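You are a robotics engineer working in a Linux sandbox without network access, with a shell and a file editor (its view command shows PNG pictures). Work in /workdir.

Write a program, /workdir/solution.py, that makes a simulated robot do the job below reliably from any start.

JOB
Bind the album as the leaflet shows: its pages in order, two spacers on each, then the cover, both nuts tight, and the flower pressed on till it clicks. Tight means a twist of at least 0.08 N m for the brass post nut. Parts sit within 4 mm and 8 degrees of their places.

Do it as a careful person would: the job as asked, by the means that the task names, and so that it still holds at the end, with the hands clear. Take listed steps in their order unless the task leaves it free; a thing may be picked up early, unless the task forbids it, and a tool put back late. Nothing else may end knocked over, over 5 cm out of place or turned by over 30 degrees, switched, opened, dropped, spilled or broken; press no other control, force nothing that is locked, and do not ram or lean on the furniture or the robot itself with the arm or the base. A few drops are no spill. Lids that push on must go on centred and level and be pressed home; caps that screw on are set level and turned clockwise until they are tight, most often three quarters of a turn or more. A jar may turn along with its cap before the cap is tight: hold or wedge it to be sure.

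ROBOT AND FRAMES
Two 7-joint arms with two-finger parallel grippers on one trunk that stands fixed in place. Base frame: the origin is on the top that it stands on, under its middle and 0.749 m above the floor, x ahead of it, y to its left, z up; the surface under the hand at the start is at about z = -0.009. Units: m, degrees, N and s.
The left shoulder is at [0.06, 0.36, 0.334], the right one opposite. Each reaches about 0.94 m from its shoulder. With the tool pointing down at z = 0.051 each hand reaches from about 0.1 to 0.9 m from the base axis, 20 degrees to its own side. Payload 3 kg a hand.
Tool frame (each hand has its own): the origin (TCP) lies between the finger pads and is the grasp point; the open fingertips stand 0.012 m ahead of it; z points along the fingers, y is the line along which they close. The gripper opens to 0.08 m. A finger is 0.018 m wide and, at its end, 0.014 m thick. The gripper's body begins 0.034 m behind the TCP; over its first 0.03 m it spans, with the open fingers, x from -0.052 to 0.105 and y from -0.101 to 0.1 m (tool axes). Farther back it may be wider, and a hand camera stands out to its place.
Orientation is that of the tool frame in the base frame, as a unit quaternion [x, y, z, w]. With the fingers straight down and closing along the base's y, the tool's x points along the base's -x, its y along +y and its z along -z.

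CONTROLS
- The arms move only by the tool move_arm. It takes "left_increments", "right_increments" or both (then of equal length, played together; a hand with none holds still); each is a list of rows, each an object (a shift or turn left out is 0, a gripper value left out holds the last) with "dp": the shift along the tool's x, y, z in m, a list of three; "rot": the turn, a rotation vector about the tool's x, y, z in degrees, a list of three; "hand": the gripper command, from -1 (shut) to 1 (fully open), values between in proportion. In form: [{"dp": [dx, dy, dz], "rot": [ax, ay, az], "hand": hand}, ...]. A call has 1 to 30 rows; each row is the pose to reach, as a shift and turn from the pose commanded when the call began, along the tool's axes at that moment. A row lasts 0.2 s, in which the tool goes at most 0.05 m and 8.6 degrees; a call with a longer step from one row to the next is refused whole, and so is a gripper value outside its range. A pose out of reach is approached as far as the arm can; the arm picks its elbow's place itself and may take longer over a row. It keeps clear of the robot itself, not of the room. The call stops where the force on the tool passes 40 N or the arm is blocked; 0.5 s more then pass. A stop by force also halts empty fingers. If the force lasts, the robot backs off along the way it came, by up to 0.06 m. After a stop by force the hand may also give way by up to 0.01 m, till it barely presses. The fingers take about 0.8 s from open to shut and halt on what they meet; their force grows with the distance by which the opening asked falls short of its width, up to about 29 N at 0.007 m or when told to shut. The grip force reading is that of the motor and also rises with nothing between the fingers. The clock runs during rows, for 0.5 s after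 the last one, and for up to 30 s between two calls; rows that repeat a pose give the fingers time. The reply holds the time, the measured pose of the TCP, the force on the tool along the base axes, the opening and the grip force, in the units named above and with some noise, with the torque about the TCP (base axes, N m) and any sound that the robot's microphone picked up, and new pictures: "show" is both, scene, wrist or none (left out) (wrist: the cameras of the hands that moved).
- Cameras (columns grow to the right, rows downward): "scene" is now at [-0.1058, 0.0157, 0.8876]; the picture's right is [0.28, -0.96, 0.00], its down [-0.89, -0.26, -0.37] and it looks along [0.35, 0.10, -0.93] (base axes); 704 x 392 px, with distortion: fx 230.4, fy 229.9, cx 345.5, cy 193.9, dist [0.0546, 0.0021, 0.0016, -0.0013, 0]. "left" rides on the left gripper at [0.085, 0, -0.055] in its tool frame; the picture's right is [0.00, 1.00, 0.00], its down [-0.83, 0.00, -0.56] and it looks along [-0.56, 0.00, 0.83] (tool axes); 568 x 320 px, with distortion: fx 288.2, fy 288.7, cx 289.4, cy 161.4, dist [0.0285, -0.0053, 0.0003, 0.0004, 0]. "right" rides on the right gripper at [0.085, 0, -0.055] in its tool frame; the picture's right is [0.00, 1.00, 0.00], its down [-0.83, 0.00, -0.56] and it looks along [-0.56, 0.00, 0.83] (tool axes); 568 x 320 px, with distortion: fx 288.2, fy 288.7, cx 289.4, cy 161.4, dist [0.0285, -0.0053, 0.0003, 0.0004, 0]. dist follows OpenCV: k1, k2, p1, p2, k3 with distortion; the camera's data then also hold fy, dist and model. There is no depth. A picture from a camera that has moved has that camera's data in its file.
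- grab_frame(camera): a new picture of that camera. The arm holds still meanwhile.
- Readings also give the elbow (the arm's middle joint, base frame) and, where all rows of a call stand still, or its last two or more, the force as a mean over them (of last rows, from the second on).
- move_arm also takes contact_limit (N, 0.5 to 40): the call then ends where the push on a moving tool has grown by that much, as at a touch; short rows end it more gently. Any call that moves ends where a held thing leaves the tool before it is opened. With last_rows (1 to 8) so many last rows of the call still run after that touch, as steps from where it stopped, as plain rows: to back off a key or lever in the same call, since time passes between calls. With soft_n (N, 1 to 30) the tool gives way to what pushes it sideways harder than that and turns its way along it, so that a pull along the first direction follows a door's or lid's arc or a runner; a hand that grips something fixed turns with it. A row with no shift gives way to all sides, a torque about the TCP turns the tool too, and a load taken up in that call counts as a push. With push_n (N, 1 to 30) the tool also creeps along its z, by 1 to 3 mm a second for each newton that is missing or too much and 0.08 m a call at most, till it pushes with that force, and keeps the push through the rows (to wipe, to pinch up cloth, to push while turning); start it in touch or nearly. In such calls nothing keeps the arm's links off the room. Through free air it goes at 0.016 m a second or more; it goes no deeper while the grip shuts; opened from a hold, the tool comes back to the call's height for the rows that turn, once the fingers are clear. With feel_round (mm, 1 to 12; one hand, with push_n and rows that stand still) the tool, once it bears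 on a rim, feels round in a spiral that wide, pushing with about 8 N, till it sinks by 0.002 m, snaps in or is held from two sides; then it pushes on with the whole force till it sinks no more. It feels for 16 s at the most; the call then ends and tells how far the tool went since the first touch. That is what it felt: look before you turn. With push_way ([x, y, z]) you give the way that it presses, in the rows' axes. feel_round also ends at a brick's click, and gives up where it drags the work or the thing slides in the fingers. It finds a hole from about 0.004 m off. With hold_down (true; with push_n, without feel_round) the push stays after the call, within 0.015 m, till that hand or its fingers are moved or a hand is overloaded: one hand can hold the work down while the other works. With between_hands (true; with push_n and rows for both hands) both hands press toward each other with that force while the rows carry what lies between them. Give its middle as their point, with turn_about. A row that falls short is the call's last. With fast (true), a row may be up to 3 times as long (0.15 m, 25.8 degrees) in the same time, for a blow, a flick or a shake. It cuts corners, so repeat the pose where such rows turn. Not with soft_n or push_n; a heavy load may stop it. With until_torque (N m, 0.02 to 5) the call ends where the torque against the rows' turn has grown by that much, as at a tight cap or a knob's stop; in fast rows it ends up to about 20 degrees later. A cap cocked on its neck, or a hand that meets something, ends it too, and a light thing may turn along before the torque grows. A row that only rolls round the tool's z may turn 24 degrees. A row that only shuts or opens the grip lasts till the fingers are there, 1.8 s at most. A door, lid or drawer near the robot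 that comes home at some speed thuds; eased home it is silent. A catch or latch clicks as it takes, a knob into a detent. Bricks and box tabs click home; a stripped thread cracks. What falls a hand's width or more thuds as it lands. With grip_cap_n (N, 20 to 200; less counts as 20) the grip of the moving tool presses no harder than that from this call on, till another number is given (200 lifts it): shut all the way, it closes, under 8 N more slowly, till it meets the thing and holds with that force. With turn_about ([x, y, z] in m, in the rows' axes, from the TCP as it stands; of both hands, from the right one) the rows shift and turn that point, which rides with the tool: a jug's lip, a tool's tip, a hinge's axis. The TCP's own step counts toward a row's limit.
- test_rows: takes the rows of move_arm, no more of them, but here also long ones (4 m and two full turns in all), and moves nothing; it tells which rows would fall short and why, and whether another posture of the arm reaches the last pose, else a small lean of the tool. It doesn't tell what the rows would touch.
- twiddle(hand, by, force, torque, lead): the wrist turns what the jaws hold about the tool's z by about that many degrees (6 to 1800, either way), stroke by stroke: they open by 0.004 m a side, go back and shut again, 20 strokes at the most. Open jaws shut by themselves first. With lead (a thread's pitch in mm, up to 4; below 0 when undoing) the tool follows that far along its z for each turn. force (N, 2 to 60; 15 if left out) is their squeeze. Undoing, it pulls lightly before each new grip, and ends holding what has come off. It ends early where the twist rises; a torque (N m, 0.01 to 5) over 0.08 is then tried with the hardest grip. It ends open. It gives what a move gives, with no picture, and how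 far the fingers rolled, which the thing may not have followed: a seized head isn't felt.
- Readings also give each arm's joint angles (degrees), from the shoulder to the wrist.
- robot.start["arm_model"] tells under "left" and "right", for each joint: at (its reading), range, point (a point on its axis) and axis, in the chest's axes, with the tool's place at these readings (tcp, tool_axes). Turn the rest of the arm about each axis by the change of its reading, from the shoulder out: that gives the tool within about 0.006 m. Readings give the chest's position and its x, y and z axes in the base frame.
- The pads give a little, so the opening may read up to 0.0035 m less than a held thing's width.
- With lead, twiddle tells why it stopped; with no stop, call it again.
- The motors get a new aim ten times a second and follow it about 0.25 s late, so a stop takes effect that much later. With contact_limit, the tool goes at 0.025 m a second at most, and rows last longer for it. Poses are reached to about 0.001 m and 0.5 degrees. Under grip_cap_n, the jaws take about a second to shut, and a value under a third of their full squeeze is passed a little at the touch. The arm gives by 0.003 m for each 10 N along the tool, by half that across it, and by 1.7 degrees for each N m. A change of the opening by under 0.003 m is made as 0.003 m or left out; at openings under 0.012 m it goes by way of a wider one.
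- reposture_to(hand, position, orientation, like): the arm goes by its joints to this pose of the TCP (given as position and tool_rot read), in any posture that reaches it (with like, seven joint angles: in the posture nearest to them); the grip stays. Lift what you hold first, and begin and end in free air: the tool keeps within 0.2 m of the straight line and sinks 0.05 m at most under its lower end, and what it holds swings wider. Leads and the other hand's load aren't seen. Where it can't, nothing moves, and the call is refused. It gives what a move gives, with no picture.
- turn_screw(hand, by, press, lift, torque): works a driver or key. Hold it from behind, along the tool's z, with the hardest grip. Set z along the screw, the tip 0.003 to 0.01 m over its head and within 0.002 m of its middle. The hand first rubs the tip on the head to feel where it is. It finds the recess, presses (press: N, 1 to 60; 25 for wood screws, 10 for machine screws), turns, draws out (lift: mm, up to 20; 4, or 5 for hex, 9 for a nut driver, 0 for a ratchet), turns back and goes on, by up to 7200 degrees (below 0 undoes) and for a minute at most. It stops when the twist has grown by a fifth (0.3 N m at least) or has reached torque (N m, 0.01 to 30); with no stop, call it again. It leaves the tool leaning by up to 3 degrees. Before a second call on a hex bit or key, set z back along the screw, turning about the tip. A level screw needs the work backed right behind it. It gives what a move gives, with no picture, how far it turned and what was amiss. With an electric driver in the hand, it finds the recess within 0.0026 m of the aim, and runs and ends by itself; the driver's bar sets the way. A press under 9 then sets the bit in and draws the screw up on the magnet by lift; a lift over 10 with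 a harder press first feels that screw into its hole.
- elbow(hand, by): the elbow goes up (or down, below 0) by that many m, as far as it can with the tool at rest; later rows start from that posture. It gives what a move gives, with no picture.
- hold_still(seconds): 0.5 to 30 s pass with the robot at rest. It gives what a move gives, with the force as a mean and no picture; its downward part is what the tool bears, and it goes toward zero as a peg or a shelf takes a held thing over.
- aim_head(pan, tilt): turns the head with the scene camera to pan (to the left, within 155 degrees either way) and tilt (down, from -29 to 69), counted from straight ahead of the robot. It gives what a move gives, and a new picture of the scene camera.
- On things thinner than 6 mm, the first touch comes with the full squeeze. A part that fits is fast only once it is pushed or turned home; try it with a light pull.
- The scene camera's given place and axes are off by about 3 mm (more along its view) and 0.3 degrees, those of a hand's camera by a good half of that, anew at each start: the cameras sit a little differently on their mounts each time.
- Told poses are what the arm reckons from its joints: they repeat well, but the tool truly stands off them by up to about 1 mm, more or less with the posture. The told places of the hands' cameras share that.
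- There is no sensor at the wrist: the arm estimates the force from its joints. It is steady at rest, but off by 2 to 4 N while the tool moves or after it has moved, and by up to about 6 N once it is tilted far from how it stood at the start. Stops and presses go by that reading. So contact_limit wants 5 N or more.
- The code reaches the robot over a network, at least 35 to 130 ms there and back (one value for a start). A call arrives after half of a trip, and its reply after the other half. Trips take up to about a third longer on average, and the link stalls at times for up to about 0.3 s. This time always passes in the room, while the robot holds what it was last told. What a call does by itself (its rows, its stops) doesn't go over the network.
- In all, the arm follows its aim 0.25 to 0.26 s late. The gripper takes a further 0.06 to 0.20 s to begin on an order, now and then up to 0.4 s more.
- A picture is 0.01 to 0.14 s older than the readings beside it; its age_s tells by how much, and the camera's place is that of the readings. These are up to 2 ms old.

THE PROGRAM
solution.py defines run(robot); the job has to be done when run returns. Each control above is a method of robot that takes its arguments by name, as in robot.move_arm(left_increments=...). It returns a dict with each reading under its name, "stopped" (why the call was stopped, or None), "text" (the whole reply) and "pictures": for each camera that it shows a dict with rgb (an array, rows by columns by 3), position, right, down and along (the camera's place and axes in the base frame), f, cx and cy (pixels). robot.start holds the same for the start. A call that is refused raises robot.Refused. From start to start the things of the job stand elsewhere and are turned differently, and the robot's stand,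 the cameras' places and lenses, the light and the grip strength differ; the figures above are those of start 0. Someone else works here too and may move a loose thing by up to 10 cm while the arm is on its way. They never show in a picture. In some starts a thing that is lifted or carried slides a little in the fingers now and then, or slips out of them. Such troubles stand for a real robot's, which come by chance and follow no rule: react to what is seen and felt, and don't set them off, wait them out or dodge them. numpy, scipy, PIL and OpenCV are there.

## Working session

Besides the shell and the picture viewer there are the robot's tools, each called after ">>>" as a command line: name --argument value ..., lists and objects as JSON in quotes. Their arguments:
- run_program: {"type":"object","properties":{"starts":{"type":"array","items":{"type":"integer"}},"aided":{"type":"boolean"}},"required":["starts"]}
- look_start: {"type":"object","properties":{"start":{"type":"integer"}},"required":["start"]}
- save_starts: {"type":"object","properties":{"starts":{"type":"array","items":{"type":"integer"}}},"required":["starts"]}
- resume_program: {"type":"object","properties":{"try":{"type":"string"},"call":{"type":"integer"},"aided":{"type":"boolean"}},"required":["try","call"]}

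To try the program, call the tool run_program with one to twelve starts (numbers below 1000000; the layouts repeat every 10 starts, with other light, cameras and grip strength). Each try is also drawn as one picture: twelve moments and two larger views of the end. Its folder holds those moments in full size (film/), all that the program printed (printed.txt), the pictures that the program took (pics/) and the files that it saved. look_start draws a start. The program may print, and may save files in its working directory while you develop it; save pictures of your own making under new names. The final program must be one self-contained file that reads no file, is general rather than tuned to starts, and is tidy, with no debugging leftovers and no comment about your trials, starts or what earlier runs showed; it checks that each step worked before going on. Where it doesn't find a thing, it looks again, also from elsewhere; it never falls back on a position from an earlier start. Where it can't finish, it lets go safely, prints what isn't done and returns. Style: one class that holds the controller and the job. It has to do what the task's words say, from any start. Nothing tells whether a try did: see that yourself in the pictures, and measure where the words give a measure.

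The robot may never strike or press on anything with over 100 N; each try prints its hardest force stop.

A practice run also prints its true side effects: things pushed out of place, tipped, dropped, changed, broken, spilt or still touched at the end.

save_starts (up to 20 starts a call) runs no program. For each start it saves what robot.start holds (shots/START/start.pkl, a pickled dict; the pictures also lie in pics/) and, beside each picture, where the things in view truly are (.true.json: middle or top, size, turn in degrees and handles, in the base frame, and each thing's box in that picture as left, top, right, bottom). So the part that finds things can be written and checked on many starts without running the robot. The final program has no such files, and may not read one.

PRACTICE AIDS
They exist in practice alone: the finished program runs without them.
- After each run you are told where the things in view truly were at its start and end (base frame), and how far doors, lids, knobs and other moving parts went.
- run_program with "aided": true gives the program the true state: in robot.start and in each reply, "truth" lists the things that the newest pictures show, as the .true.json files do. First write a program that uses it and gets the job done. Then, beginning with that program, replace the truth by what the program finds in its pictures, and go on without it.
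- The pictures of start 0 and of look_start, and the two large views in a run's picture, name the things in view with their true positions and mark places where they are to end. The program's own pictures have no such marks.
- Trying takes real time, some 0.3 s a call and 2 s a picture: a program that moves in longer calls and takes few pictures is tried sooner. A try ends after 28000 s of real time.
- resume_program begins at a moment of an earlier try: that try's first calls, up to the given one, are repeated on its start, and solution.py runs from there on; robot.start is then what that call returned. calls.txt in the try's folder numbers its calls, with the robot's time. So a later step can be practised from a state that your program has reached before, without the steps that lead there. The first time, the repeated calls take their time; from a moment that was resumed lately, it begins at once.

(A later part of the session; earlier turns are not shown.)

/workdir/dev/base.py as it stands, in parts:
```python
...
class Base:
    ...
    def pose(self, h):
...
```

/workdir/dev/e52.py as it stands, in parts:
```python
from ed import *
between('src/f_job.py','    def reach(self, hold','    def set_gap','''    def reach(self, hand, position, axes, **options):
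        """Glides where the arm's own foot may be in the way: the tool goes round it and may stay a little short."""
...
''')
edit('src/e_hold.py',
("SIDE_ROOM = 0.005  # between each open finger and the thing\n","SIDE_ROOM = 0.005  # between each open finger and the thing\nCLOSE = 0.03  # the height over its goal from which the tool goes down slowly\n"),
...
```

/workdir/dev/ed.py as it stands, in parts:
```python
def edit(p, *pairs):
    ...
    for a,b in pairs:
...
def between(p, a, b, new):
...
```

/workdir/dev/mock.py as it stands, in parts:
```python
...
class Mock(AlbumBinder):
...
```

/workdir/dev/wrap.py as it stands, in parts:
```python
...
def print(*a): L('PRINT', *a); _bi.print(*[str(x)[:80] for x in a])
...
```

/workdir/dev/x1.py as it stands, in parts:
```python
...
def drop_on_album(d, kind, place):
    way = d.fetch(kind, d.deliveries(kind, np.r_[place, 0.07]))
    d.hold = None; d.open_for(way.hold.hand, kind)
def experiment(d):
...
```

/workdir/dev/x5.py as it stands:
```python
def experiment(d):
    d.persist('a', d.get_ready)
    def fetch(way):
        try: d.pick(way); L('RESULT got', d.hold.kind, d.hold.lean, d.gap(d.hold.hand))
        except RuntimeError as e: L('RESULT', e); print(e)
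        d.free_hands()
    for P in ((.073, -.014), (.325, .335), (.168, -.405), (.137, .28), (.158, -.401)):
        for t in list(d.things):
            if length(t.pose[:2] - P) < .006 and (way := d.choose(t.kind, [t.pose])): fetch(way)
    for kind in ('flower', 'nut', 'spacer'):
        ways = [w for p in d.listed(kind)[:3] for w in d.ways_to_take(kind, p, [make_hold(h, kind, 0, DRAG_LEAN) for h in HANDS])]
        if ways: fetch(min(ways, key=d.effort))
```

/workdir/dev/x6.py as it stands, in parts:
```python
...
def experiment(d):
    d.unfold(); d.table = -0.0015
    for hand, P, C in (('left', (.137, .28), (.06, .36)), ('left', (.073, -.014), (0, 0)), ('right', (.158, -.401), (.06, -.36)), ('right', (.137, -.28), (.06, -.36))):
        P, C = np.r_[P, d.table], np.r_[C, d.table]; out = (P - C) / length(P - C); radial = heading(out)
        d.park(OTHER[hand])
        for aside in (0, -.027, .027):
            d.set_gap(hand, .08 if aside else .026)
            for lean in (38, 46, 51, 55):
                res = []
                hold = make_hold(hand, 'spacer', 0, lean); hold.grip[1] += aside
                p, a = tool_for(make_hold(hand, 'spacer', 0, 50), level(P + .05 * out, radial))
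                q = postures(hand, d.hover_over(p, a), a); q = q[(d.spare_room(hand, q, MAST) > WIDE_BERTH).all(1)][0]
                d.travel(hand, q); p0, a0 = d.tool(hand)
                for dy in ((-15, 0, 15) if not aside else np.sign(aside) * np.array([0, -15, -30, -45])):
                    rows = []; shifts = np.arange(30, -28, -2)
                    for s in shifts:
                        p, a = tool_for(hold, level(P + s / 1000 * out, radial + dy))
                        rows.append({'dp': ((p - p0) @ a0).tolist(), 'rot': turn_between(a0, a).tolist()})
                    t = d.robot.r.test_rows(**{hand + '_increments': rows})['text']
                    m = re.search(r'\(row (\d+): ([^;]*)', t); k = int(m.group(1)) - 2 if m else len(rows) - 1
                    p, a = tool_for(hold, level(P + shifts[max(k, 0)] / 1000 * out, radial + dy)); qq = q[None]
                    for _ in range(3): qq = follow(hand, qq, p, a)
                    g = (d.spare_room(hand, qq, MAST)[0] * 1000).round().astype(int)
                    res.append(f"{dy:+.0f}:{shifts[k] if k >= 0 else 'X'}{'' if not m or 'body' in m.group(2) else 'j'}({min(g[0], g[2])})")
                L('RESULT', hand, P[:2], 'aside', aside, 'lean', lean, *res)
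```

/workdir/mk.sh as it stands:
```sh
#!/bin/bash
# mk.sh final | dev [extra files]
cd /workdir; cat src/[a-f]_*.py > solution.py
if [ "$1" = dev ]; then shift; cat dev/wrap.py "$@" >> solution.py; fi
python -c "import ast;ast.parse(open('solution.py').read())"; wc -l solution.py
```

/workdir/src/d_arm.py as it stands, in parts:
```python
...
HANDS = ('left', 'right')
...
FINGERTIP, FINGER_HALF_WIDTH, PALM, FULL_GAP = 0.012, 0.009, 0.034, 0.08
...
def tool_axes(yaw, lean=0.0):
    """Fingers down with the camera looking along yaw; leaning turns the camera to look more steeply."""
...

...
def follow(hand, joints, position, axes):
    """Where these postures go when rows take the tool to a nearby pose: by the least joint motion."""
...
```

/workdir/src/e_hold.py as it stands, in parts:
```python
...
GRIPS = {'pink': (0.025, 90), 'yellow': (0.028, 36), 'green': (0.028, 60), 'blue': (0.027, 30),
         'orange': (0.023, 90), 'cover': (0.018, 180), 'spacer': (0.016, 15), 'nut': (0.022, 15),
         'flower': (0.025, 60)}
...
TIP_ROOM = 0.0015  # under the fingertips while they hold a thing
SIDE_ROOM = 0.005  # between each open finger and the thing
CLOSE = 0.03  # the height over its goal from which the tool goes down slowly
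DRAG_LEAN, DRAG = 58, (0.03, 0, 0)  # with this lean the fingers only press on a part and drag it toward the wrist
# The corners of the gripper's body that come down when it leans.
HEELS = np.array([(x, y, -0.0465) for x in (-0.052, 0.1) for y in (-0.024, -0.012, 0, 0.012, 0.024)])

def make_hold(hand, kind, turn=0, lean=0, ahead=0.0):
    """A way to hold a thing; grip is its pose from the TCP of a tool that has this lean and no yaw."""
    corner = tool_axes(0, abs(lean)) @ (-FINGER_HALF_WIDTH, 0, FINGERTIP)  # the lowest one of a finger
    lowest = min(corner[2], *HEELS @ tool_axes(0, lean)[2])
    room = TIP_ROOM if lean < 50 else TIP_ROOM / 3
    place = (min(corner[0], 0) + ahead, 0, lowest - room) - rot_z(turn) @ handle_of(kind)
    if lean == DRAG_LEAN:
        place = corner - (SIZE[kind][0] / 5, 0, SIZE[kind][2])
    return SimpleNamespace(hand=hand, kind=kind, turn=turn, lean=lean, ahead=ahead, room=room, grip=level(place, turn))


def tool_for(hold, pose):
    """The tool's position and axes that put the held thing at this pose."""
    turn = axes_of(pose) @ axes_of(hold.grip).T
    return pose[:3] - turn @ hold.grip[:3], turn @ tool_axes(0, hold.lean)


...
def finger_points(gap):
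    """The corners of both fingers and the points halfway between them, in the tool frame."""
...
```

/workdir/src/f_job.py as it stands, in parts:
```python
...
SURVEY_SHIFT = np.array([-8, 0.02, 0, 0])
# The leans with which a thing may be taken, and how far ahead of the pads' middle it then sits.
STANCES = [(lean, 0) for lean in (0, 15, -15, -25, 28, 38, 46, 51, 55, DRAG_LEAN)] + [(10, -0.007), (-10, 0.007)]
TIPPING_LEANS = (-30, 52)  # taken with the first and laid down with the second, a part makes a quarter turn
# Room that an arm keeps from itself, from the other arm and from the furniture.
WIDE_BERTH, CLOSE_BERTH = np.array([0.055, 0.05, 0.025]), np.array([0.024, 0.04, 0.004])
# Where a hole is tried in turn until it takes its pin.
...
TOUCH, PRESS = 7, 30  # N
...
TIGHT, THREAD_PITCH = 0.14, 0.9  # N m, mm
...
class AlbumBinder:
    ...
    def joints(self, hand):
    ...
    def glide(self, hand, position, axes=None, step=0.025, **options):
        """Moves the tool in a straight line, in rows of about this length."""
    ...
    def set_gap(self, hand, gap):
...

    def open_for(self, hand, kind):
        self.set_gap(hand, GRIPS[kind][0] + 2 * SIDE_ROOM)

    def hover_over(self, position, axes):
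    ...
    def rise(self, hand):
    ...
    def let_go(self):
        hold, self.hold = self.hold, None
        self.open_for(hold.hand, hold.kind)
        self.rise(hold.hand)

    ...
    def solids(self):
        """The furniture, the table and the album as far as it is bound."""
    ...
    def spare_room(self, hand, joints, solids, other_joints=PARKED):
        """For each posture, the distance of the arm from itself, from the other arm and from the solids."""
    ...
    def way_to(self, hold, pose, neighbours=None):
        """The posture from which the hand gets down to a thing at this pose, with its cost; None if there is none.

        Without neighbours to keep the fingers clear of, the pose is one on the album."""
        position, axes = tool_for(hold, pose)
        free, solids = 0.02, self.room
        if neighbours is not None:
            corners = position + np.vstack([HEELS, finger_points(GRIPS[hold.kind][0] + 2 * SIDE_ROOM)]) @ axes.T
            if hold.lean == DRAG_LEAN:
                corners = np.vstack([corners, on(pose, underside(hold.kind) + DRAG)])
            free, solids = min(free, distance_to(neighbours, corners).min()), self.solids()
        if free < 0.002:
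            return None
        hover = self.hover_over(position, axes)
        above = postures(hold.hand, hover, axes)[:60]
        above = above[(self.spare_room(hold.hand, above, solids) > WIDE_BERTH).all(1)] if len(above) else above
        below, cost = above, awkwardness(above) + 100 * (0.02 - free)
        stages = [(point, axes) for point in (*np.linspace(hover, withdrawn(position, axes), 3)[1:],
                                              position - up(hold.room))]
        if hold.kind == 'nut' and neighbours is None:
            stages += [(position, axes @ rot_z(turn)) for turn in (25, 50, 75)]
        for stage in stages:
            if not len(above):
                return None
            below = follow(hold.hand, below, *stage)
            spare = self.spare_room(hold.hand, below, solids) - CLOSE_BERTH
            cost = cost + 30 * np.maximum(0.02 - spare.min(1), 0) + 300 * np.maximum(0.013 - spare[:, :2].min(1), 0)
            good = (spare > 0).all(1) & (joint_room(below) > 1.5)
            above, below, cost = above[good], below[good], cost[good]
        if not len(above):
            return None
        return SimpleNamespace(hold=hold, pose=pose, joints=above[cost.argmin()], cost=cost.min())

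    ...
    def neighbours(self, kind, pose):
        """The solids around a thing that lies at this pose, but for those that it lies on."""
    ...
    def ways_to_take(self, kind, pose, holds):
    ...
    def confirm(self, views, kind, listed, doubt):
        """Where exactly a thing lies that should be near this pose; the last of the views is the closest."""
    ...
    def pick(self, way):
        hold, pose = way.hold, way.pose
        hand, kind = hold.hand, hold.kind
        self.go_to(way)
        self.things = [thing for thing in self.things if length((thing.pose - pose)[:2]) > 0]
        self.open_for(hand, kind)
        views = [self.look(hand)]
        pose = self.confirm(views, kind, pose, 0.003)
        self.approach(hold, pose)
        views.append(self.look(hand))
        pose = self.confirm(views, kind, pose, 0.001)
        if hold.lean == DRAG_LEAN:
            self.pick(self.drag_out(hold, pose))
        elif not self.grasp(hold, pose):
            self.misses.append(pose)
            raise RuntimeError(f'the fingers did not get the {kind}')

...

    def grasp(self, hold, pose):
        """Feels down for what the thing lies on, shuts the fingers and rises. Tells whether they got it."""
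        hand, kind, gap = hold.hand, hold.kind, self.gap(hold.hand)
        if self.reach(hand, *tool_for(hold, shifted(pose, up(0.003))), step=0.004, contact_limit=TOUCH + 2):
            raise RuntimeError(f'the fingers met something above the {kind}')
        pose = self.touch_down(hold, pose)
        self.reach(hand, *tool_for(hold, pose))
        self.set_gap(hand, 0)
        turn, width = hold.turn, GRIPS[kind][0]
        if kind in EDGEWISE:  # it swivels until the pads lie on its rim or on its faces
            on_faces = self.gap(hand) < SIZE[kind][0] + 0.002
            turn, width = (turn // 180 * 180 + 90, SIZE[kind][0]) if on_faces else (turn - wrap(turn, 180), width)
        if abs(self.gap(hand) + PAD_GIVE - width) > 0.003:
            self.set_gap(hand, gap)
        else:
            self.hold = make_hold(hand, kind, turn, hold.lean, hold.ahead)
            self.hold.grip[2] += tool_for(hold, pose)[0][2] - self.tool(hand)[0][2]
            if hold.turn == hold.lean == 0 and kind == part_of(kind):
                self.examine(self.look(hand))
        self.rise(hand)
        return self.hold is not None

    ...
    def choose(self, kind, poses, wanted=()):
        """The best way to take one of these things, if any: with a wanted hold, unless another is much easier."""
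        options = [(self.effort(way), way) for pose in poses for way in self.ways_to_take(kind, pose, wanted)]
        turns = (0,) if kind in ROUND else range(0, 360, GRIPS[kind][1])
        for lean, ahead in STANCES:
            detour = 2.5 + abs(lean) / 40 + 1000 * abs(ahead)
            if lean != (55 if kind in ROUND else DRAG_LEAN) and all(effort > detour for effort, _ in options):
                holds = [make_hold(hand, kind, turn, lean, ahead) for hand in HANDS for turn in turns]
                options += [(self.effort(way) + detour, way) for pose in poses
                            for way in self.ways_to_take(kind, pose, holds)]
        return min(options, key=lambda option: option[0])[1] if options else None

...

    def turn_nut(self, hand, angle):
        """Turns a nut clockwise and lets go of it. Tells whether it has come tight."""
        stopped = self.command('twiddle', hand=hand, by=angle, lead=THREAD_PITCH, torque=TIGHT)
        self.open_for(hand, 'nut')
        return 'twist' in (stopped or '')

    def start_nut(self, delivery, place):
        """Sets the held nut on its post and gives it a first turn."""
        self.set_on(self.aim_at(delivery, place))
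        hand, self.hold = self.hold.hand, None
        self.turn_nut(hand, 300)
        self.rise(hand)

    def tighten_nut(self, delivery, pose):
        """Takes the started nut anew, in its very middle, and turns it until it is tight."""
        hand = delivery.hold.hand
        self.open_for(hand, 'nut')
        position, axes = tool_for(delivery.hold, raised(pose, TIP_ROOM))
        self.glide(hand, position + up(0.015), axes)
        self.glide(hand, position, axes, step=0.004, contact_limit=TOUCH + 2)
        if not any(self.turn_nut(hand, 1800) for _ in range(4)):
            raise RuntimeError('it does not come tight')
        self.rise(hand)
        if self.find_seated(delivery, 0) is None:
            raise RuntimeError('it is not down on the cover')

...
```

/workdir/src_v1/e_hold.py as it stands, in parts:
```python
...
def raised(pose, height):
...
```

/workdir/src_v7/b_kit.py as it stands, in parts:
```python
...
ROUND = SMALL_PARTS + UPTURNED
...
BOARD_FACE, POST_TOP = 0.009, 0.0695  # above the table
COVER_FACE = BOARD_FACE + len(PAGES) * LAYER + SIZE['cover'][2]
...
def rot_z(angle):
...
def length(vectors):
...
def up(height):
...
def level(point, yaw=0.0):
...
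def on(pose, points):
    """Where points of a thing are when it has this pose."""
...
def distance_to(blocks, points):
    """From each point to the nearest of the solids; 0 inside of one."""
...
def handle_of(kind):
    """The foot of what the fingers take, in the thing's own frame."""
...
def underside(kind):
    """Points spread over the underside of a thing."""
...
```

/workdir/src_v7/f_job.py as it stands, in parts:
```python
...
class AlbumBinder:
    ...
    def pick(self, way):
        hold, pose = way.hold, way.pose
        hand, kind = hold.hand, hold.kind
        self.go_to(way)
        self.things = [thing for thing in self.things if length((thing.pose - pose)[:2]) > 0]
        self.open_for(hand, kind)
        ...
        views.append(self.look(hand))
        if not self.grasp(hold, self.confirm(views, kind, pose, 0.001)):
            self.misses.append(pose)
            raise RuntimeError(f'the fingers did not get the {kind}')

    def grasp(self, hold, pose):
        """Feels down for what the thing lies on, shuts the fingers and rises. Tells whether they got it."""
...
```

```bash
cd /workdir && grep -E "RESULT|Error|Traceback" runs/034_start106/log.txt | sed 's/RESULT //'
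```

```text
left [0.137 0.28 ] aside 0 lean 38 -15:X(28) +0:X(27) +15:X(28)
left [0.137 0.28 ] aside 0 lean 46 -15:22(37) +0:20(34) +15:24(39)
left [0.137 0.28 ] aside 0 lean 51 -15:12(37) +0:10(35) +15:12(37)
left [0.137 0.28 ] aside 0 lean 55 -15:4(38) +0:2(36) +15:4(38)
left [0.137 0.28 ] aside -0.027 lean 38 -0:X(30) +15:X(22) +30:X(18) +45:X(17)
left [0.137 0.28 ] aside -0.027 lean 46 -0:20(37) +15:26(36) +30:X(34) +45:X(30)
left [0.137 0.28 ] aside -0.027 lean 51 -0:10(38) +15:14(35) +30:24(38) +45:X(38)
left [0.137 0.28 ] aside -0.027 lean 55 -0:0(37) +15:6(36) +30:16(39) +45:24(40)
left [0.137 0.28 ] aside 0.027 lean 38 +0:X(30) -15:X(22) -30:X(18) -45:X(17)
left [0.137 0.28 ] aside 0.027 lean 46 +0:20(37) -15:26(36) -30:X(34) -45:X(30)
left [0.137 0.28 ] aside 0.027 lean 51 +0:10(38) -15:14(35) -30:24(38) -45:X(38)
left [0.137 0.28 ] aside 0.027 lean 55 +0:0(37) -15:6(36) -30:16(39) -45:24(40)
left [ 0.073 -0.014] aside 0 lean 38 -15:-14(-24) +0:-14(-24) +15:-14(-24)
left [ 0.073 -0.014] aside 0 lean 46 -15:-26(-21) +0:-26(-21) +15:-26(-21)
left [ 0.073 -0.014] aside 0 lean 51 -15:-26(-19) +0:-26(-19) +15:-26(-19)
left [ 0.073 -0.014] aside 0 lean 55 -15:-26(-12) +0:-26(-11) +15:-26(-11)
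left [ 0.073 -0.014] aside -0.027 lean 38 -0:-22(-24) +15:-12(-24) +30:-4(-24) +45:0(-24)
left [ 0.073 -0.014] aside -0.027 lean 46 -0:-26(-21) +15:-26(-21) +30:-24(-21) +45:-14(-21)
left [ 0.073 -0.014] aside -0.027 lean 51 -0:-26(-15) +15:-26(-21) +30:-26(-21) +45:-26(-21)
left [ 0.073 -0.014] aside -0.027 lean 55 -0:-26(-6) +15:-26(-13) +30:-26(-18) +45:-26(-20)
left [ 0.073 -0.014] aside 0.027 lean 38 +0:-20(-24) -15:-12(-24) -30:-4(-24) -45:0(-24)
left [ 0.073 -0.014] aside 0.027 lean 46 +0:-26(-21) -15:-26(-21) -30:-24(-21) -45:-14(-21)
left [ 0.073 -0.014] aside 0.027 lean 51 +0:-26(-21) -15:-26(-21) -30:-26(-21) -45:-26(-21)
left [ 0.073 -0.014] aside 0.027 lean 55 +0:-26(-15) -15:-26(-20) -30:-26(-20) -45:-26(-20)
right [ 0.158 -0.401] aside 0 lean 38 -15:X(23) +0:X(22) +15:X(23)
right [ 0.158 -0.401] aside 0 lean 46 -15:20(30) +0:20(30) +15:22(32)
right [ 0.158 -0.401] aside 0 lean 51 -15:10(31) +0:8(29) +15:12(33)
right [ 0.158 -0.401] aside 0 lean 55 -15:2(31) +0:0(30) +15:4(33)
right [ 0.158 -0.401] aside -0.027 lean 38 -0:X(25) +15:X(18) +30:X(13) +45:X(12)
right [ 0.158 -0.401] aside -0.027 lean 46 -0:20(33) +15:26(31) +30:X(29) +45:X(25)
right [ 0.158 -0.401] aside -0.027 lean 51 -0:8(32) +15:16(32) +30:24(33) +45:X(33)
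right [ 0.158 -0.401] aside -0.027 lean 55 -0:0(33) +15:6(32) +30:16(34) +45:24(35)
right [ 0.158 -0.401] aside 0.027 lean 38 +0:X(25) -15:X(18) -30:X(13) -45:X(12)
right [ 0.158 -0.401] aside 0.027 lean 46 +0:16(29) -15:22(28) -30:X(29) -45:X(25)
right [ 0.158 -0.401] aside 0.027 lean 51 +0:6(30) -15:10(27) -30:20(30) -45:28(32)
right [ 0.158 -0.401] aside 0.027 lean 55 +0:-2(31) -15:2(28) -30:12(30) -45:20(31)
right [ 0.137 -0.28 ] aside 0 lean 38 -15:X(28) +0:X(27) +15:X(28)
right [ 0.137 -0.28 ] aside 0 lean 46 -15:22(37) +0:20(34) +15:22(37)
right [ 0.137 -0.28 ] aside 0 lean 51 -15:12(37) +0:10(35) +15:12(37)
right [ 0.137 -0.28 ] aside 0 lean 55 -15:4(38) +0:2(36) +15:4(38)
right [ 0.137 -0.28 ] aside -0.027 lean 38 -0:X(30) +15:X(22) +30:X(18) +45:X(17)
right [ 0.137 -0.28 ] aside -0.027 lean 46 -0:20(37) +15:24(34) +30:X(34) +45:X(30)
right [ 0.137 -0.28 ] aside -0.027 lean 51 -0:10(38) +15:14(35) +30:24(38) +45:X(38)
right [ 0.137 -0.28 ] aside -0.027 lean 55 -0:0(37) +15:6(36) +30:16(39) +45:24(40)
right [ 0.137 -0.28 ] aside 0.027 lean 38 +0:X(30) -15:X(22) -30:X(18) -45:X(17)
right [ 0.137 -0.28 ] aside 0.027 lean 46 +0:20(37) -15:24(34) -30:X(34) -45:X(30)
right [ 0.137 -0.28 ] aside 0.027 lean 51 +0:8(36) -15:14(35) -30:24(38) -45:X(38)
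right [ 0.137 -0.28 ] aside 0.027 lean 55 +0:0(37) -15:6(36) -30:16(39) -45:24(40)
```

```bash
cd /workdir && sed -i 's/np.array(\[0, -15, -30, -45\])/np.array([15, 25, 35, 45, 55])/; s/for aside in (0, -.027, .027)/for aside in (-.027, .027)/; s/for lean in (38, 46, 51, 55)/for lean in (46, 51, 53, 55)/' dev/x6.py && ./mk.sh dev dev/x6.py
```

```text
1696 solution.py
```

>>> run_program --starts '[104]' --aided true

```text
start 104: the program ran to its end; ended at 44 s after 182 calls; force stops 0; side effects: none; picture: runs/035_start104/film.png
truly, at the start (base frame, m): pink album page middle [0.521, 0.648, -0.002], turned -137.0 degrees; green album page middle [0.537, -0.149, -0.002], turned 161.0 degrees; orange album page middle [0.341, 0.494, -0.002], turned -88.0 degrees; teal front cover middle [0.392, 0.031, -0.001], turned -81.0 degrees; brass post nut middle [0.136, -0.179, -0.001], turned 79.0 degrees; brass post nut middle [0.184, 0.302, -0.001], turned 5.0 degrees; white flower middle [0.34, -0.249, -0.002], turned 49.0 degrees; album leaflet middle [0.612, 0.297, 0.126], turned -87.0 degrees; teal back board middle [0.351, 0.243, 0.03], turned -90.0 degrees
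truly, at the end (base frame, m): pink album page middle [0.521, 0.648, -0.002], turned -137.0 degrees; yellow album page middle [0.201, 0.418, -0.002], turned -133.0 degrees; orange album page middle [0.341, 0.494, -0.002], turned -88.0 degrees; teal front cover middle [0.392, 0.031, -0.001], turned -81.0 degrees; brass post nut middle [0.136, -0.179, -0.001], turned 79.0 degrees; brass post nut middle [0.184, 0.302, -0.001], turned 5.0 degrees; white flower middle [0.34, -0.249, -0.002], turned 49.0 degrees; brass corner cap middle [0.267, -0.316, -0.001], turned -90.0 degrees; brass corner cap middle [0.322, -0.315, -0.001], turned -90.0 degrees; brass corner cap middle [0.377, -0.315, -0.001], turned -90.0 degrees; white glazed frame middle [0.353, -0.469, -0.001], turned -89.0 degrees; teal back board middle [0.351, 0.243, 0.03], turned -90.0 degrees
```

```bash
cd /workdir && grep -E "RESULT|Error|Traceback" runs/035_start104/log.txt | sed 's/RESULT //'
```

```text
left [0.137 0.28 ] aside -0.027 lean 46 -15:12(38) -25:8(39) -35:2(38) -45:6(35) -55:20(36)
left [0.137 0.28 ] aside -0.027 lean 51 -15:4(39) -25:0(40) -35:-4(36) -45:2(32) -55:16(33)
left [0.137 0.28 ] aside -0.027 lean 53 -15:0(39) -25:-4(39) -35:-6(35) -45:0(31) -55:14(32)
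left [0.137 0.28 ] aside -0.027 lean 55 -15:-4(39) -25:-8(39) -35:-6(36) -45:0(32) -55:12(31)
left [0.137 0.28 ] aside 0.027 lean 46 +15:14(39) +25:8(39) +35:2(38) +45:4(38) +55:20(41)
left [0.137 0.28 ] aside 0.027 lean 51 +15:4(39) +25:0(40) +35:-4(40) +45:2(41) +55:14(40)
left [0.137 0.28 ] aside 0.027 lean 53 +15:0(39) +25:-4(39) +35:-6(41) +45:0(41) +55:12(40)
left [0.137 0.28 ] aside 0.027 lean 55 +15:-4(39) +25:-6(41) +35:-8(42) +45:0(42) +55:10(40)
left [ 0.073 -0.014] aside -0.027 lean 46 -15:-24(-16) -25:-20(-7) -35:-14(4) -45:-8(12) -55:-4(6)
left [ 0.073 -0.014] aside -0.027 lean 51 -15:-26(-8) -25:-24(-2) -35:-20(6) -45:-12(14) -55:-6(9)
left [ 0.073 -0.014] aside -0.027 lean 53 -15:-26(-4) -25:-26(-1) -35:-20(9) -45:-14(14) -55:-8(10)
left [ 0.073 -0.014] aside -0.027 lean 55 -15:-26(0) -25:-24(5) -35:-20(12) -45:-14(16) -55:-8(11)
left [ 0.073 -0.014] aside 0.027 lean 46 +15:-24(-20) +25:-20(-16) +35:-14(-6) +45:-8(5) +55:-4(6)
left [ 0.073 -0.014] aside 0.027 lean 51 +15:-26(-18) +25:-24(-11) +35:-20(-3) +45:-12(9) +55:-6(9)
left [ 0.073 -0.014] aside 0.027 lean 53 +15:-26(-14) +25:-26(-9) +35:-20(1) +45:-14(11) +55:-8(10)
left [ 0.073 -0.014] aside 0.027 lean 55 +15:-26(-9) +25:-26(-5) +35:-20(5) +45:-14(14) +55:-8(11)
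right [ 0.158 -0.401] aside -0.027 lean 46 -15:14(35) -25:8(34) -35:4(36) -45:2(33) -55:14(32)
right [ 0.158 -0.401] aside -0.027 lean 51 -15:4(35) -25:0(35) -35:-4(35) -45:-2(34) -55:8(31)
right [ 0.158 -0.401] aside -0.027 lean 53 -15:0(35) -25:-4(35) -35:-8(34) -45:-4(34) -55:6(31)
right [ 0.158 -0.401] aside -0.027 lean 55 -15:-4(35) -25:-8(34) -35:-10(35) -45:-4(35) -55:4(31)
right [ 0.158 -0.401] aside 0.027 lean 46 +15:10(31) +25:4(31) +35:2(34) +45:10(39) +55:24(41)
right [ 0.158 -0.401] aside 0.027 lean 51 +15:0(31) +25:-4(31) +35:-2(37) +45:4(39) +55:18(40)
right [ 0.158 -0.401] aside 0.027 lean 53 +15:-4(31) +25:-6(33) +35:-4(38) +45:2(38) +55:16(39)
right [ 0.158 -0.401] aside 0.027 lean 55 +15:-6(33) +25:-10(33) +35:-4(41) +45:2(40) +55:14(39)
right [ 0.137 -0.28 ] aside -0.027 lean 46 -15:14(39) -25:8(39) -35:2(38) -45:6(40) -55:20(41)
right [ 0.137 -0.28 ] aside -0.027 lean 51 -15:4(39) -25:0(40) -35:-4(40) -45:2(41) -55:14(40)
right [ 0.137 -0.28 ] aside -0.027 lean 53 -15:0(39) -25:-4(39) -35:-6(41) -45:0(41) -55:12(40)
right [ 0.137 -0.28 ] aside -0.027 lean 55 -15:-4(39) -25:-8(39) -35:-8(42) -45:0(42) -55:10(40)
right [ 0.137 -0.28 ] aside 0.027 lean 46 +15:12(38) +25:8(39) +35:2(38) +45:6(35) +55:20(36)
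right [ 0.137 -0.28 ] aside 0.027 lean 51 +15:4(39) +25:0(40) +35:-4(36) +45:2(32) +55:14(32)
right [ 0.137 -0.28 ] aside 0.027 lean 53 +15:0(39) +25:-4(39) +35:-6(35) +45:0(31) +55:12(30)
right [ 0.137 -0.28 ] aside 0.027 lean 55 +15:-4(39) +25:-8(39) +35:-6(36) +45:0(32) +55:10(30)
```

```bash
cd /workdir/dev && python - <<'E'
from ed import *
edit('src/e_hold.py',("""DRAG_LEAN, DRAG = 58, (0.03, 0, 0)  # with this lean the fingers only press on a part and drag it toward the wrist
""",""))
between('src/e_hold.py','def make_hold','def tool_for','''def make_hold(hand, kind, turn=0, lean=0, ahead=0.0, aside=0):
    """A way to hold a thing; grip is its pose from the TCP of a tool that has this lean and no yaw.

    With aside (-1 or 1) the hand comes wide open, and one finger sweeps the thing to the middle."""
    corner = tool_axes(0, abs(lean)) @ (-FINGER_HALF_WIDTH, 0, FINGERTIP)  # the lowest one of a finger
    lowest = min(corner[2], *HEELS @ tool_axes(0, lean)[2])
    room = TIP_ROOM if lean < 50 else TIP_ROOM / 3
    gap = GRIPS[kind][0] + 2 * SIDE_ROOM
    place = (min(corner[0], 0) + ahead, aside * (FULL_GAP - gap) / 2, lowest - room) - rot_z(turn) @ handle_of(kind)
    return SimpleNamespace(hand=hand, kind=kind, turn=turn, lean=lean, ahead=ahead, room=room,
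                           gap=FULL_GAP if aside else gap, grip=level(place, turn))


''')
between('src/f_job.py','''        pose = self.confirm(views, kind, pose, 0.001)
        if hold.lean == DRAG_LEAN''','    def grasp','''        if not self.grasp(hold, self.confirm(views, kind, pose, 0.001)):
            self.misses.append(pose)
            raise RuntimeError(f'the fingers did not get the {kind}')

''')
edit('src/f_job.py',
("""# The leans with which a thing may be taken, and how far ahead of the pads' middle it then sits.
STANCES = [(lean, 0) for lean in (0, 15, -15, -25, 28, 38, 46, 51, 55, DRAG_LEAN)] + [(10, -0.007), (-10, 0.007)]""",
"""# How a thing may be taken (lean, ahead, aside), and how round and other things may be where they are hemmed in.
STANCES = [(lean, 0, 0) for lean in (0, 15, -15, -25, 28, 38, 46, 52)] + [(10, -0.007, 0), (-10, 0.007, 0)]
SWEEPING, STEEP = [(52, 0, -1), (52, 0, 1)], [(55, 0, 0), (57, 0.002, 0)]"""),
("""np.array([0.024, 0.04, 0.004])""","""np.array([0.028, 0.04, 0.004])"""),
("""300 * np.maximum(0.013 - spare[:, :2].min(1), 0)""","""300 * np.maximum(0.015 - spare[:, :2].min(1), 0)"""),
("""            corners = position + np.vstack([HEELS, finger_points(GRIPS[hold.kind][0] + 2 * SIDE_ROOM)]) @ axes.T
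            if hold.lean == DRAG_LEAN:
                corners = np.vstack([corners, on(pose, underside(hold.kind) + DRAG)])
""","""            gaps = np.arange(hold.gap, GRIPS[hold.kind][0], -0.025)
            corners = position + np.vstack([HEELS, *map(finger_points, gaps)]) @ axes.T
"""),
("""    def open_for(self, hand, kind):
        self.set_gap(hand, GRIPS[kind][0] + 2 * SIDE_ROOM)""","""    def open_for(self, hold):
        self.set_gap(hold.hand, hold.gap)"""),
("""        self.open_for(hold.hand, hold.kind)
        self.rise""","""        self.open_for(hold)
        self.rise"""),
("""        self.open_for(hold.hand, hold.kind)
        for _""","""        self.open_for(hold)
        for _"""),
("""        self.open_for(hand, kind)
""","""        self.open_for(hold)
"""),
("""        for lean, ahead in STANCES:
            detour = 2.5 + abs(lean) / 40 + 1000 * abs(ahead)
            if lean != (55 if kind in ROUND else DRAG_LEAN) and all(effort > detour for effort, _ in options):
                holds = [make_hold(hand, kind, turn, lean, ahead) for""","""        for lean, ahead, aside in STANCES + (SWEEPING if kind in ROUND else STEEP):
            detour = 2.5 + abs(lean) / 40 + 1000 * abs(ahead) + abs(aside) / 4
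            if all(effort > detour for effort, _ in options):
                holds = [make_hold(hand, kind, turn, lean, ahead, aside) for"""),
("""    def turn_nut(self, hand, angle):""","""    def turn_nut(self, hold, angle):"""),
("""hand=hand, by=angle, lead=THREAD_PITCH, torque=TIGHT)
        self.open_for(hand, 'nut')""","""hand=hold.hand, by=angle, lead=THREAD_PITCH, torque=TIGHT)
        self.open_for(hold)"""),
("""        hand, self.hold = self.hold.hand, None
        self.turn_nut(hand, 300)
        self.rise(hand)""","""        hold, self.hold = self.hold, None
        self.turn_nut(hold, 300)
        self.rise(hold.hand)"""),
("""        hand = delivery.hold.hand
        self.open_for(hand, 'nut')
        position, axes = tool_for(delivery.hold, raised(pose, TIP_ROOM))
        self.glide(hand, position + up(0.015), axes)
        self.glide(hand, position, axes, step=0.004, contact_limit=TOUCH + 2)
        if not any(self.turn_nut(hand, 1800) for _ in range(4)):
            raise RuntimeError('it does not come tight')
        self.rise(hand)""","""        hold = delivery.hold
        self.open_for(hold)
        position, axes = tool_for(hold, raised(pose, TIP_ROOM))
        self.glide(hold.hand, position + up(0.015), axes)
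        self.glide(hold.hand, position, axes, step=0.004, contact_limit=TOUCH + 2)
        if not any(self.turn_nut(hold, 1800) for _ in range(4)):
            raise RuntimeError('it does not come tight')
        self.rise(hold.hand)"""))
E
grep -n "open_for" ../src/f_job.py | wc -l; sed -i "s/d.open_for(way.hold.hand, kind)/d.open_for(way.hold)/" x1.py
cat > w51.py <<'E'
from mock import *
def gaps(m,w):
    q=w.joints[None]; p,a=tool_for(w.hold,w.pose)
    for x in np.linspace(m.hover_over(p,a),p,4): q=follow(w.hold.hand,q,x,a)
    return (m.spare_room(w.hold.hand,q,m.solids())[0]*1000).round().astype(int).tolist()
for L in map(int,sys.argv[1:]):
    m=Mock(L); out=[]
    for t in list(m.things):
        allt=m.things; res=[]
        for things,pile in ((allt,BOARD_FACE),([t],COVER_FACE)):
            m.things=things; m.pile=pile; w=m.choose(t.kind,[t.pose]); res.append(w and (w.hold.hand[0],w.hold.lean,w.hold.ahead,w.hold.gap>.07,round(w.pose[3]),round(w.cost,1),gaps(m,w)))
        m.things=allt
        if any(r is None or r[1]>45 or r[2] for r in res): print(L,t.kind,(t.pose[:2]*1000).round(),*res)
E
(OMP_NUM_THREADS=1 timeout 570 python w51.py 0 1 2 3 4 > /tmp/m1.txt & OMP_NUM_THREADS=1 timeout 570 python w51.py 5 6 7 8 9 >/tmp/m2.txt; wait); cat /tmp/m[12].txt
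```

```text
6
0 yellow [ 60. 200.] ('l', 55, 0, False, -101, 1.5, [77, 265, 9]) ('l', 55, 0, False, -101, 1.6, [77, 265, 8])
0 blue [ 45. 534.] ('l', 46, 0, False, -39, 0.3, [51, 546, 22]) ('l', 46, 0, False, -39, 0.3, [51, 546, 22])
1 spacer [ 446. -110.] ('r', 0, 0, False, 354, 0.7, [146, 349, 19]) None
1 spacer [ 370. -162.] ('r', 0, 0, False, 87, 1.5, [110, 354, 33]) ('r', 46, 0, False, 267, 5.7, [120, 303, 19])
2 orange [110. 179.] ('l', 46, 0, False, -126, 1.1, [110, 265, 14]) ('l', 46, 0, False, -126, 1.1, [110, 265, 14])
2 spacer [430. 162.] ('l', 0, 0, False, 4, 0.9, [131, 366, 18]) None
2 spacer [ 73. -14.] ('l', 52, 0, True, -20, 2.7, [154, 170, 11]) ('l', 52, 0, True, -20, 2.7, [154, 170, 11])
3 flower [ 149. -251.] ('r', 52, 0, False, 20, 0.8, [57, 372, 11]) ('l', -25, 0, False, -100, 1.1, [182, 54, 15])
3 spacer [148. 255.] ('l', 46, 0, False, 355, 0.9, [45, 346, 19]) ('l', 46, 0, False, 355, 0.9, [45, 346, 17])
3 spacer [199. 313.] ('l', 46, 0, False, 329, 2.3, [50, 392, 6]) ('l', 38, 0, False, 359, 5.0, [34, 416, 7])
4 yellow [201. 418.] ('l', 55, 0, False, -133, 2.0, [38, 489, 11]) ('l', 55, 0, False, -133, 2.2, [38, 489, 11])
4 nut [184. 302.] ('l', 46, 0, False, 290, 1.2, [45, 345, 17]) ('l', 46, 0, False, 20, 1.4, [45, 415, 7])
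4 spacer [325. 335.] ('l', 0, 0, False, 87, 9.4, [99, 431, 10]) None
4 spacer [235. 280.] ('l', 28, 0, False, 338, 0.8, [59, 375, 13]) None
5 spacer [461. -23.] ('r', 0, 0, False, 10, 0.6, [170, 310, 15]) None
5 spacer [ 168. -405.] ('r', 52, 0, True, -37, 0.8, [43, 548, 11]) ('r', 52, 0, True, -7, 0.7, [44, 523, 11])
6 yellow [194. 456.] ('l', 52, 0, False, -107, 0.5, [49, 526, 13]) ('l', 52, 0, False, -107, 0.9, [46, 555, 13])
6 spacer [447. 430.] ('l', 0, 0, False, 360, 1.8, [120, 498, 26]) None
6 spacer [137. 280.] ('l', 52, 0, True, -6, 0.9, [45, 375, 11]) ('l', 52, 0, True, -6, 0.9, [45, 375, 11])
7 yellow [240. 325.] ('l', 52, 0, False, -170, 0.5, [60, 374, 13]) ('l', 52, 0, False, -170, 0.6, [60, 374, 13])
7 spacer [440. 123.] ('l', 0, 0, False, -12, 0.0, [142, 352, 33]) None
8 nut [ 158. -401.] ('r', 52, 0, True, 19, 3.4, [39, 463, 11]) ('r', 52, 0, True, 19, 2.0, [39, 463, 11])
9 spacer [ 231. -298.] ('l', -15, 0, False, 243, 1.2, [213, 65, 12]) ('r', 52, 0, True, 318, 1.1, [55, 495, 11])
9 spacer [ 414. -155.] ('r', 0, 0, False, 367, 0.9, [127, 360, 19]) None
```

```bash
cd /workdir/dev && cat > w52.py <<'E'
from mock import *
m=Mock(4); t=min(m.things,key=lambda t:length(t.pose[:2]-(.325,.335)))
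for things,pile in ((m.things,BOARD_FACE),([t],COVER_FACE)):
  m.things=things; m.pile=pile
  for st in STANCES+SWEEPING+STEEP+[(55,0,1),(55,0,-1),(0,0,1),(0,0,-1)]:
    ws=m.ways_to_take('spacer',t.pose,[make_hold(h,'spacer',0,*st) for h in HANDS])
    if ws:
        w=min(ws,key=lambda w:w.cost); q=w.joints[None]; p,a=tool_for(w.hold,w.pose)
        for x in np.linspace(m.hover_over(p,a),p,4): q=follow(w.hold.hand,q,x,a)
        print(pile,st,w.hold.hand,round(w.pose[3]),round(w.cost,1),w.joints.round(),q.round(),(m.spare_room(w.hold.hand,q,m.solids())*1000).round(),(distance_to(m.neighbours('spacer',t.pose),p+finger_points(w.hold.gap)@a.T).min()*1000).round(1))
E
OMP_NUM_THREADS=1 python w52.py
```

```text
0.009 (0, 0, 0) left 87 9.4 [-46.  11.  58. 150. 157. -26. -61.] [[  2.  23.  18. 153. 124.  -8. -19.]] [[ 99. 431.  10.]] 2.5
0.009 (10, -0.007, 0) left 102 7.2 [ -15.    6.   -0.  152. -155.  -24. -116.] [[ -32.   26.   14.  151. -139.   -6. -138.]] [[ 97. 544.  11.]] 3.4
0.009 (55, 0, 0) left 87 3.6 [-60.   8.  19. 153.  37.  68.  17.] [[-52.  27.  28. 157.  56.  44.   7.]] [[100. 568.   9.]] 3.3
0.009 (57, 0.002, 0) left 87 3.3 [-57.  10.  16. 151.  37.  70.  16.] [[-49.  27.  25. 157.  57.  47.   6.]] [[100. 565.   9.]] 5.5
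0.009 (55, 0, 1) left 87 3.7 [-56.  10.  18. 149.  39.  68.  19.] [[-48.  27.  26. 154.  57.  45.   9.]] [[121. 567.   9.]] 2.6
0.009 (55, 0, -1) left 87 3.5 [-60.   6.  17. 156.  36.  68.  15.] [[-52.  25.  26. 161.  57.  44.   4.]] [[ 75. 564.   9.]] 3.3
0.009 (0, 0, -1) left 87 11.7 [-62.  10.  75. 155. 156. -24. -57.] [[ 21.  20.   3. 160. 120.  -1.  -9.]] [[ 72. 385.   8.]] 2.5
0.063 (55, 0, 0) left 87 3.6 [-60.   8.  19. 153.  37.  68.  17.] [[-52.  27.  28. 157.  56.  44.   7.]] [[100. 568.   9.]] 3.3
0.063 (57, 0.002, 0) left 87 3.3 [-57.  10.  16. 151.  37.  70.  16.] [[-49.  27.  25. 157.  57.  47.   6.]] [[100. 565.   9.]] 5.5
0.063 (55, 0, 1) left 87 3.7 [-56.  10.  18. 149.  39.  68.  19.] [[-48.  27.  26. 154.  57.  45.   9.]] [[121. 567.   9.]] 2.6
0.063 (55, 0, -1) left 87 3.5 [-60.   6.  17. 156.  36.  68.  15.] [[-52.  25.  26. 161.  57.  44.   4.]] [[ 75. 564.   9.]] 3.3
```

```bash
cd /workdir/dev && python - <<'E'
from ed import *
edit('src/f_job.py',
("""# How a thing may be taken (lean, ahead, aside), and how round and other things may be where they are hemmed in.
STANCES = [(lean, 0, 0) for lean in (0, 15, -15, -25, 28, 38, 46, 52)] + [(10, -0.007, 0), (-10, 0.007, 0)]
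SWEEPING, STEEP = [(52, 0, -1), (52, 0, 1)], [(55, 0, 0), (57, 0.002, 0)]""",
"""# How a thing may be taken: the lean, how far ahead of the pads' middle it then sits, and the side that it is swept from.
STANCES = ([(lean, 0, 0) for lean in (0, 15, -15, -25, 28, 38, 46, 52, 55)]
           + [(52, 0, -1), (52, 0, 1), (57, 0.002, 0), (10, -0.007, 0), (-10, 0.007, 0)])"""),
("""STANCES + (SWEEPING if kind in ROUND else STEEP):
            detour = 2.5 + abs(lean) / 40 + 1000 * abs(ahead) + abs(aside) / 4
            if all(""","""STANCES:
            detour = 2.5 + abs(lean) / 40 + 1000 * abs(ahead) + abs(aside) / 4 + (lean > 52 and kind in ROUND)
            if (kind in ROUND or not aside) and all("""))
edit('dev/x5.py',("[make_hold(h, kind, 0, DRAG_LEAN) for h in HANDS]","[make_hold(h, kind, 0, 52, 0, s) for h in HANDS for s in (-1, 1)]"))
E
cd ..; ./mk.sh dev dev/x5.py
```

```text
1667 solution.py
```

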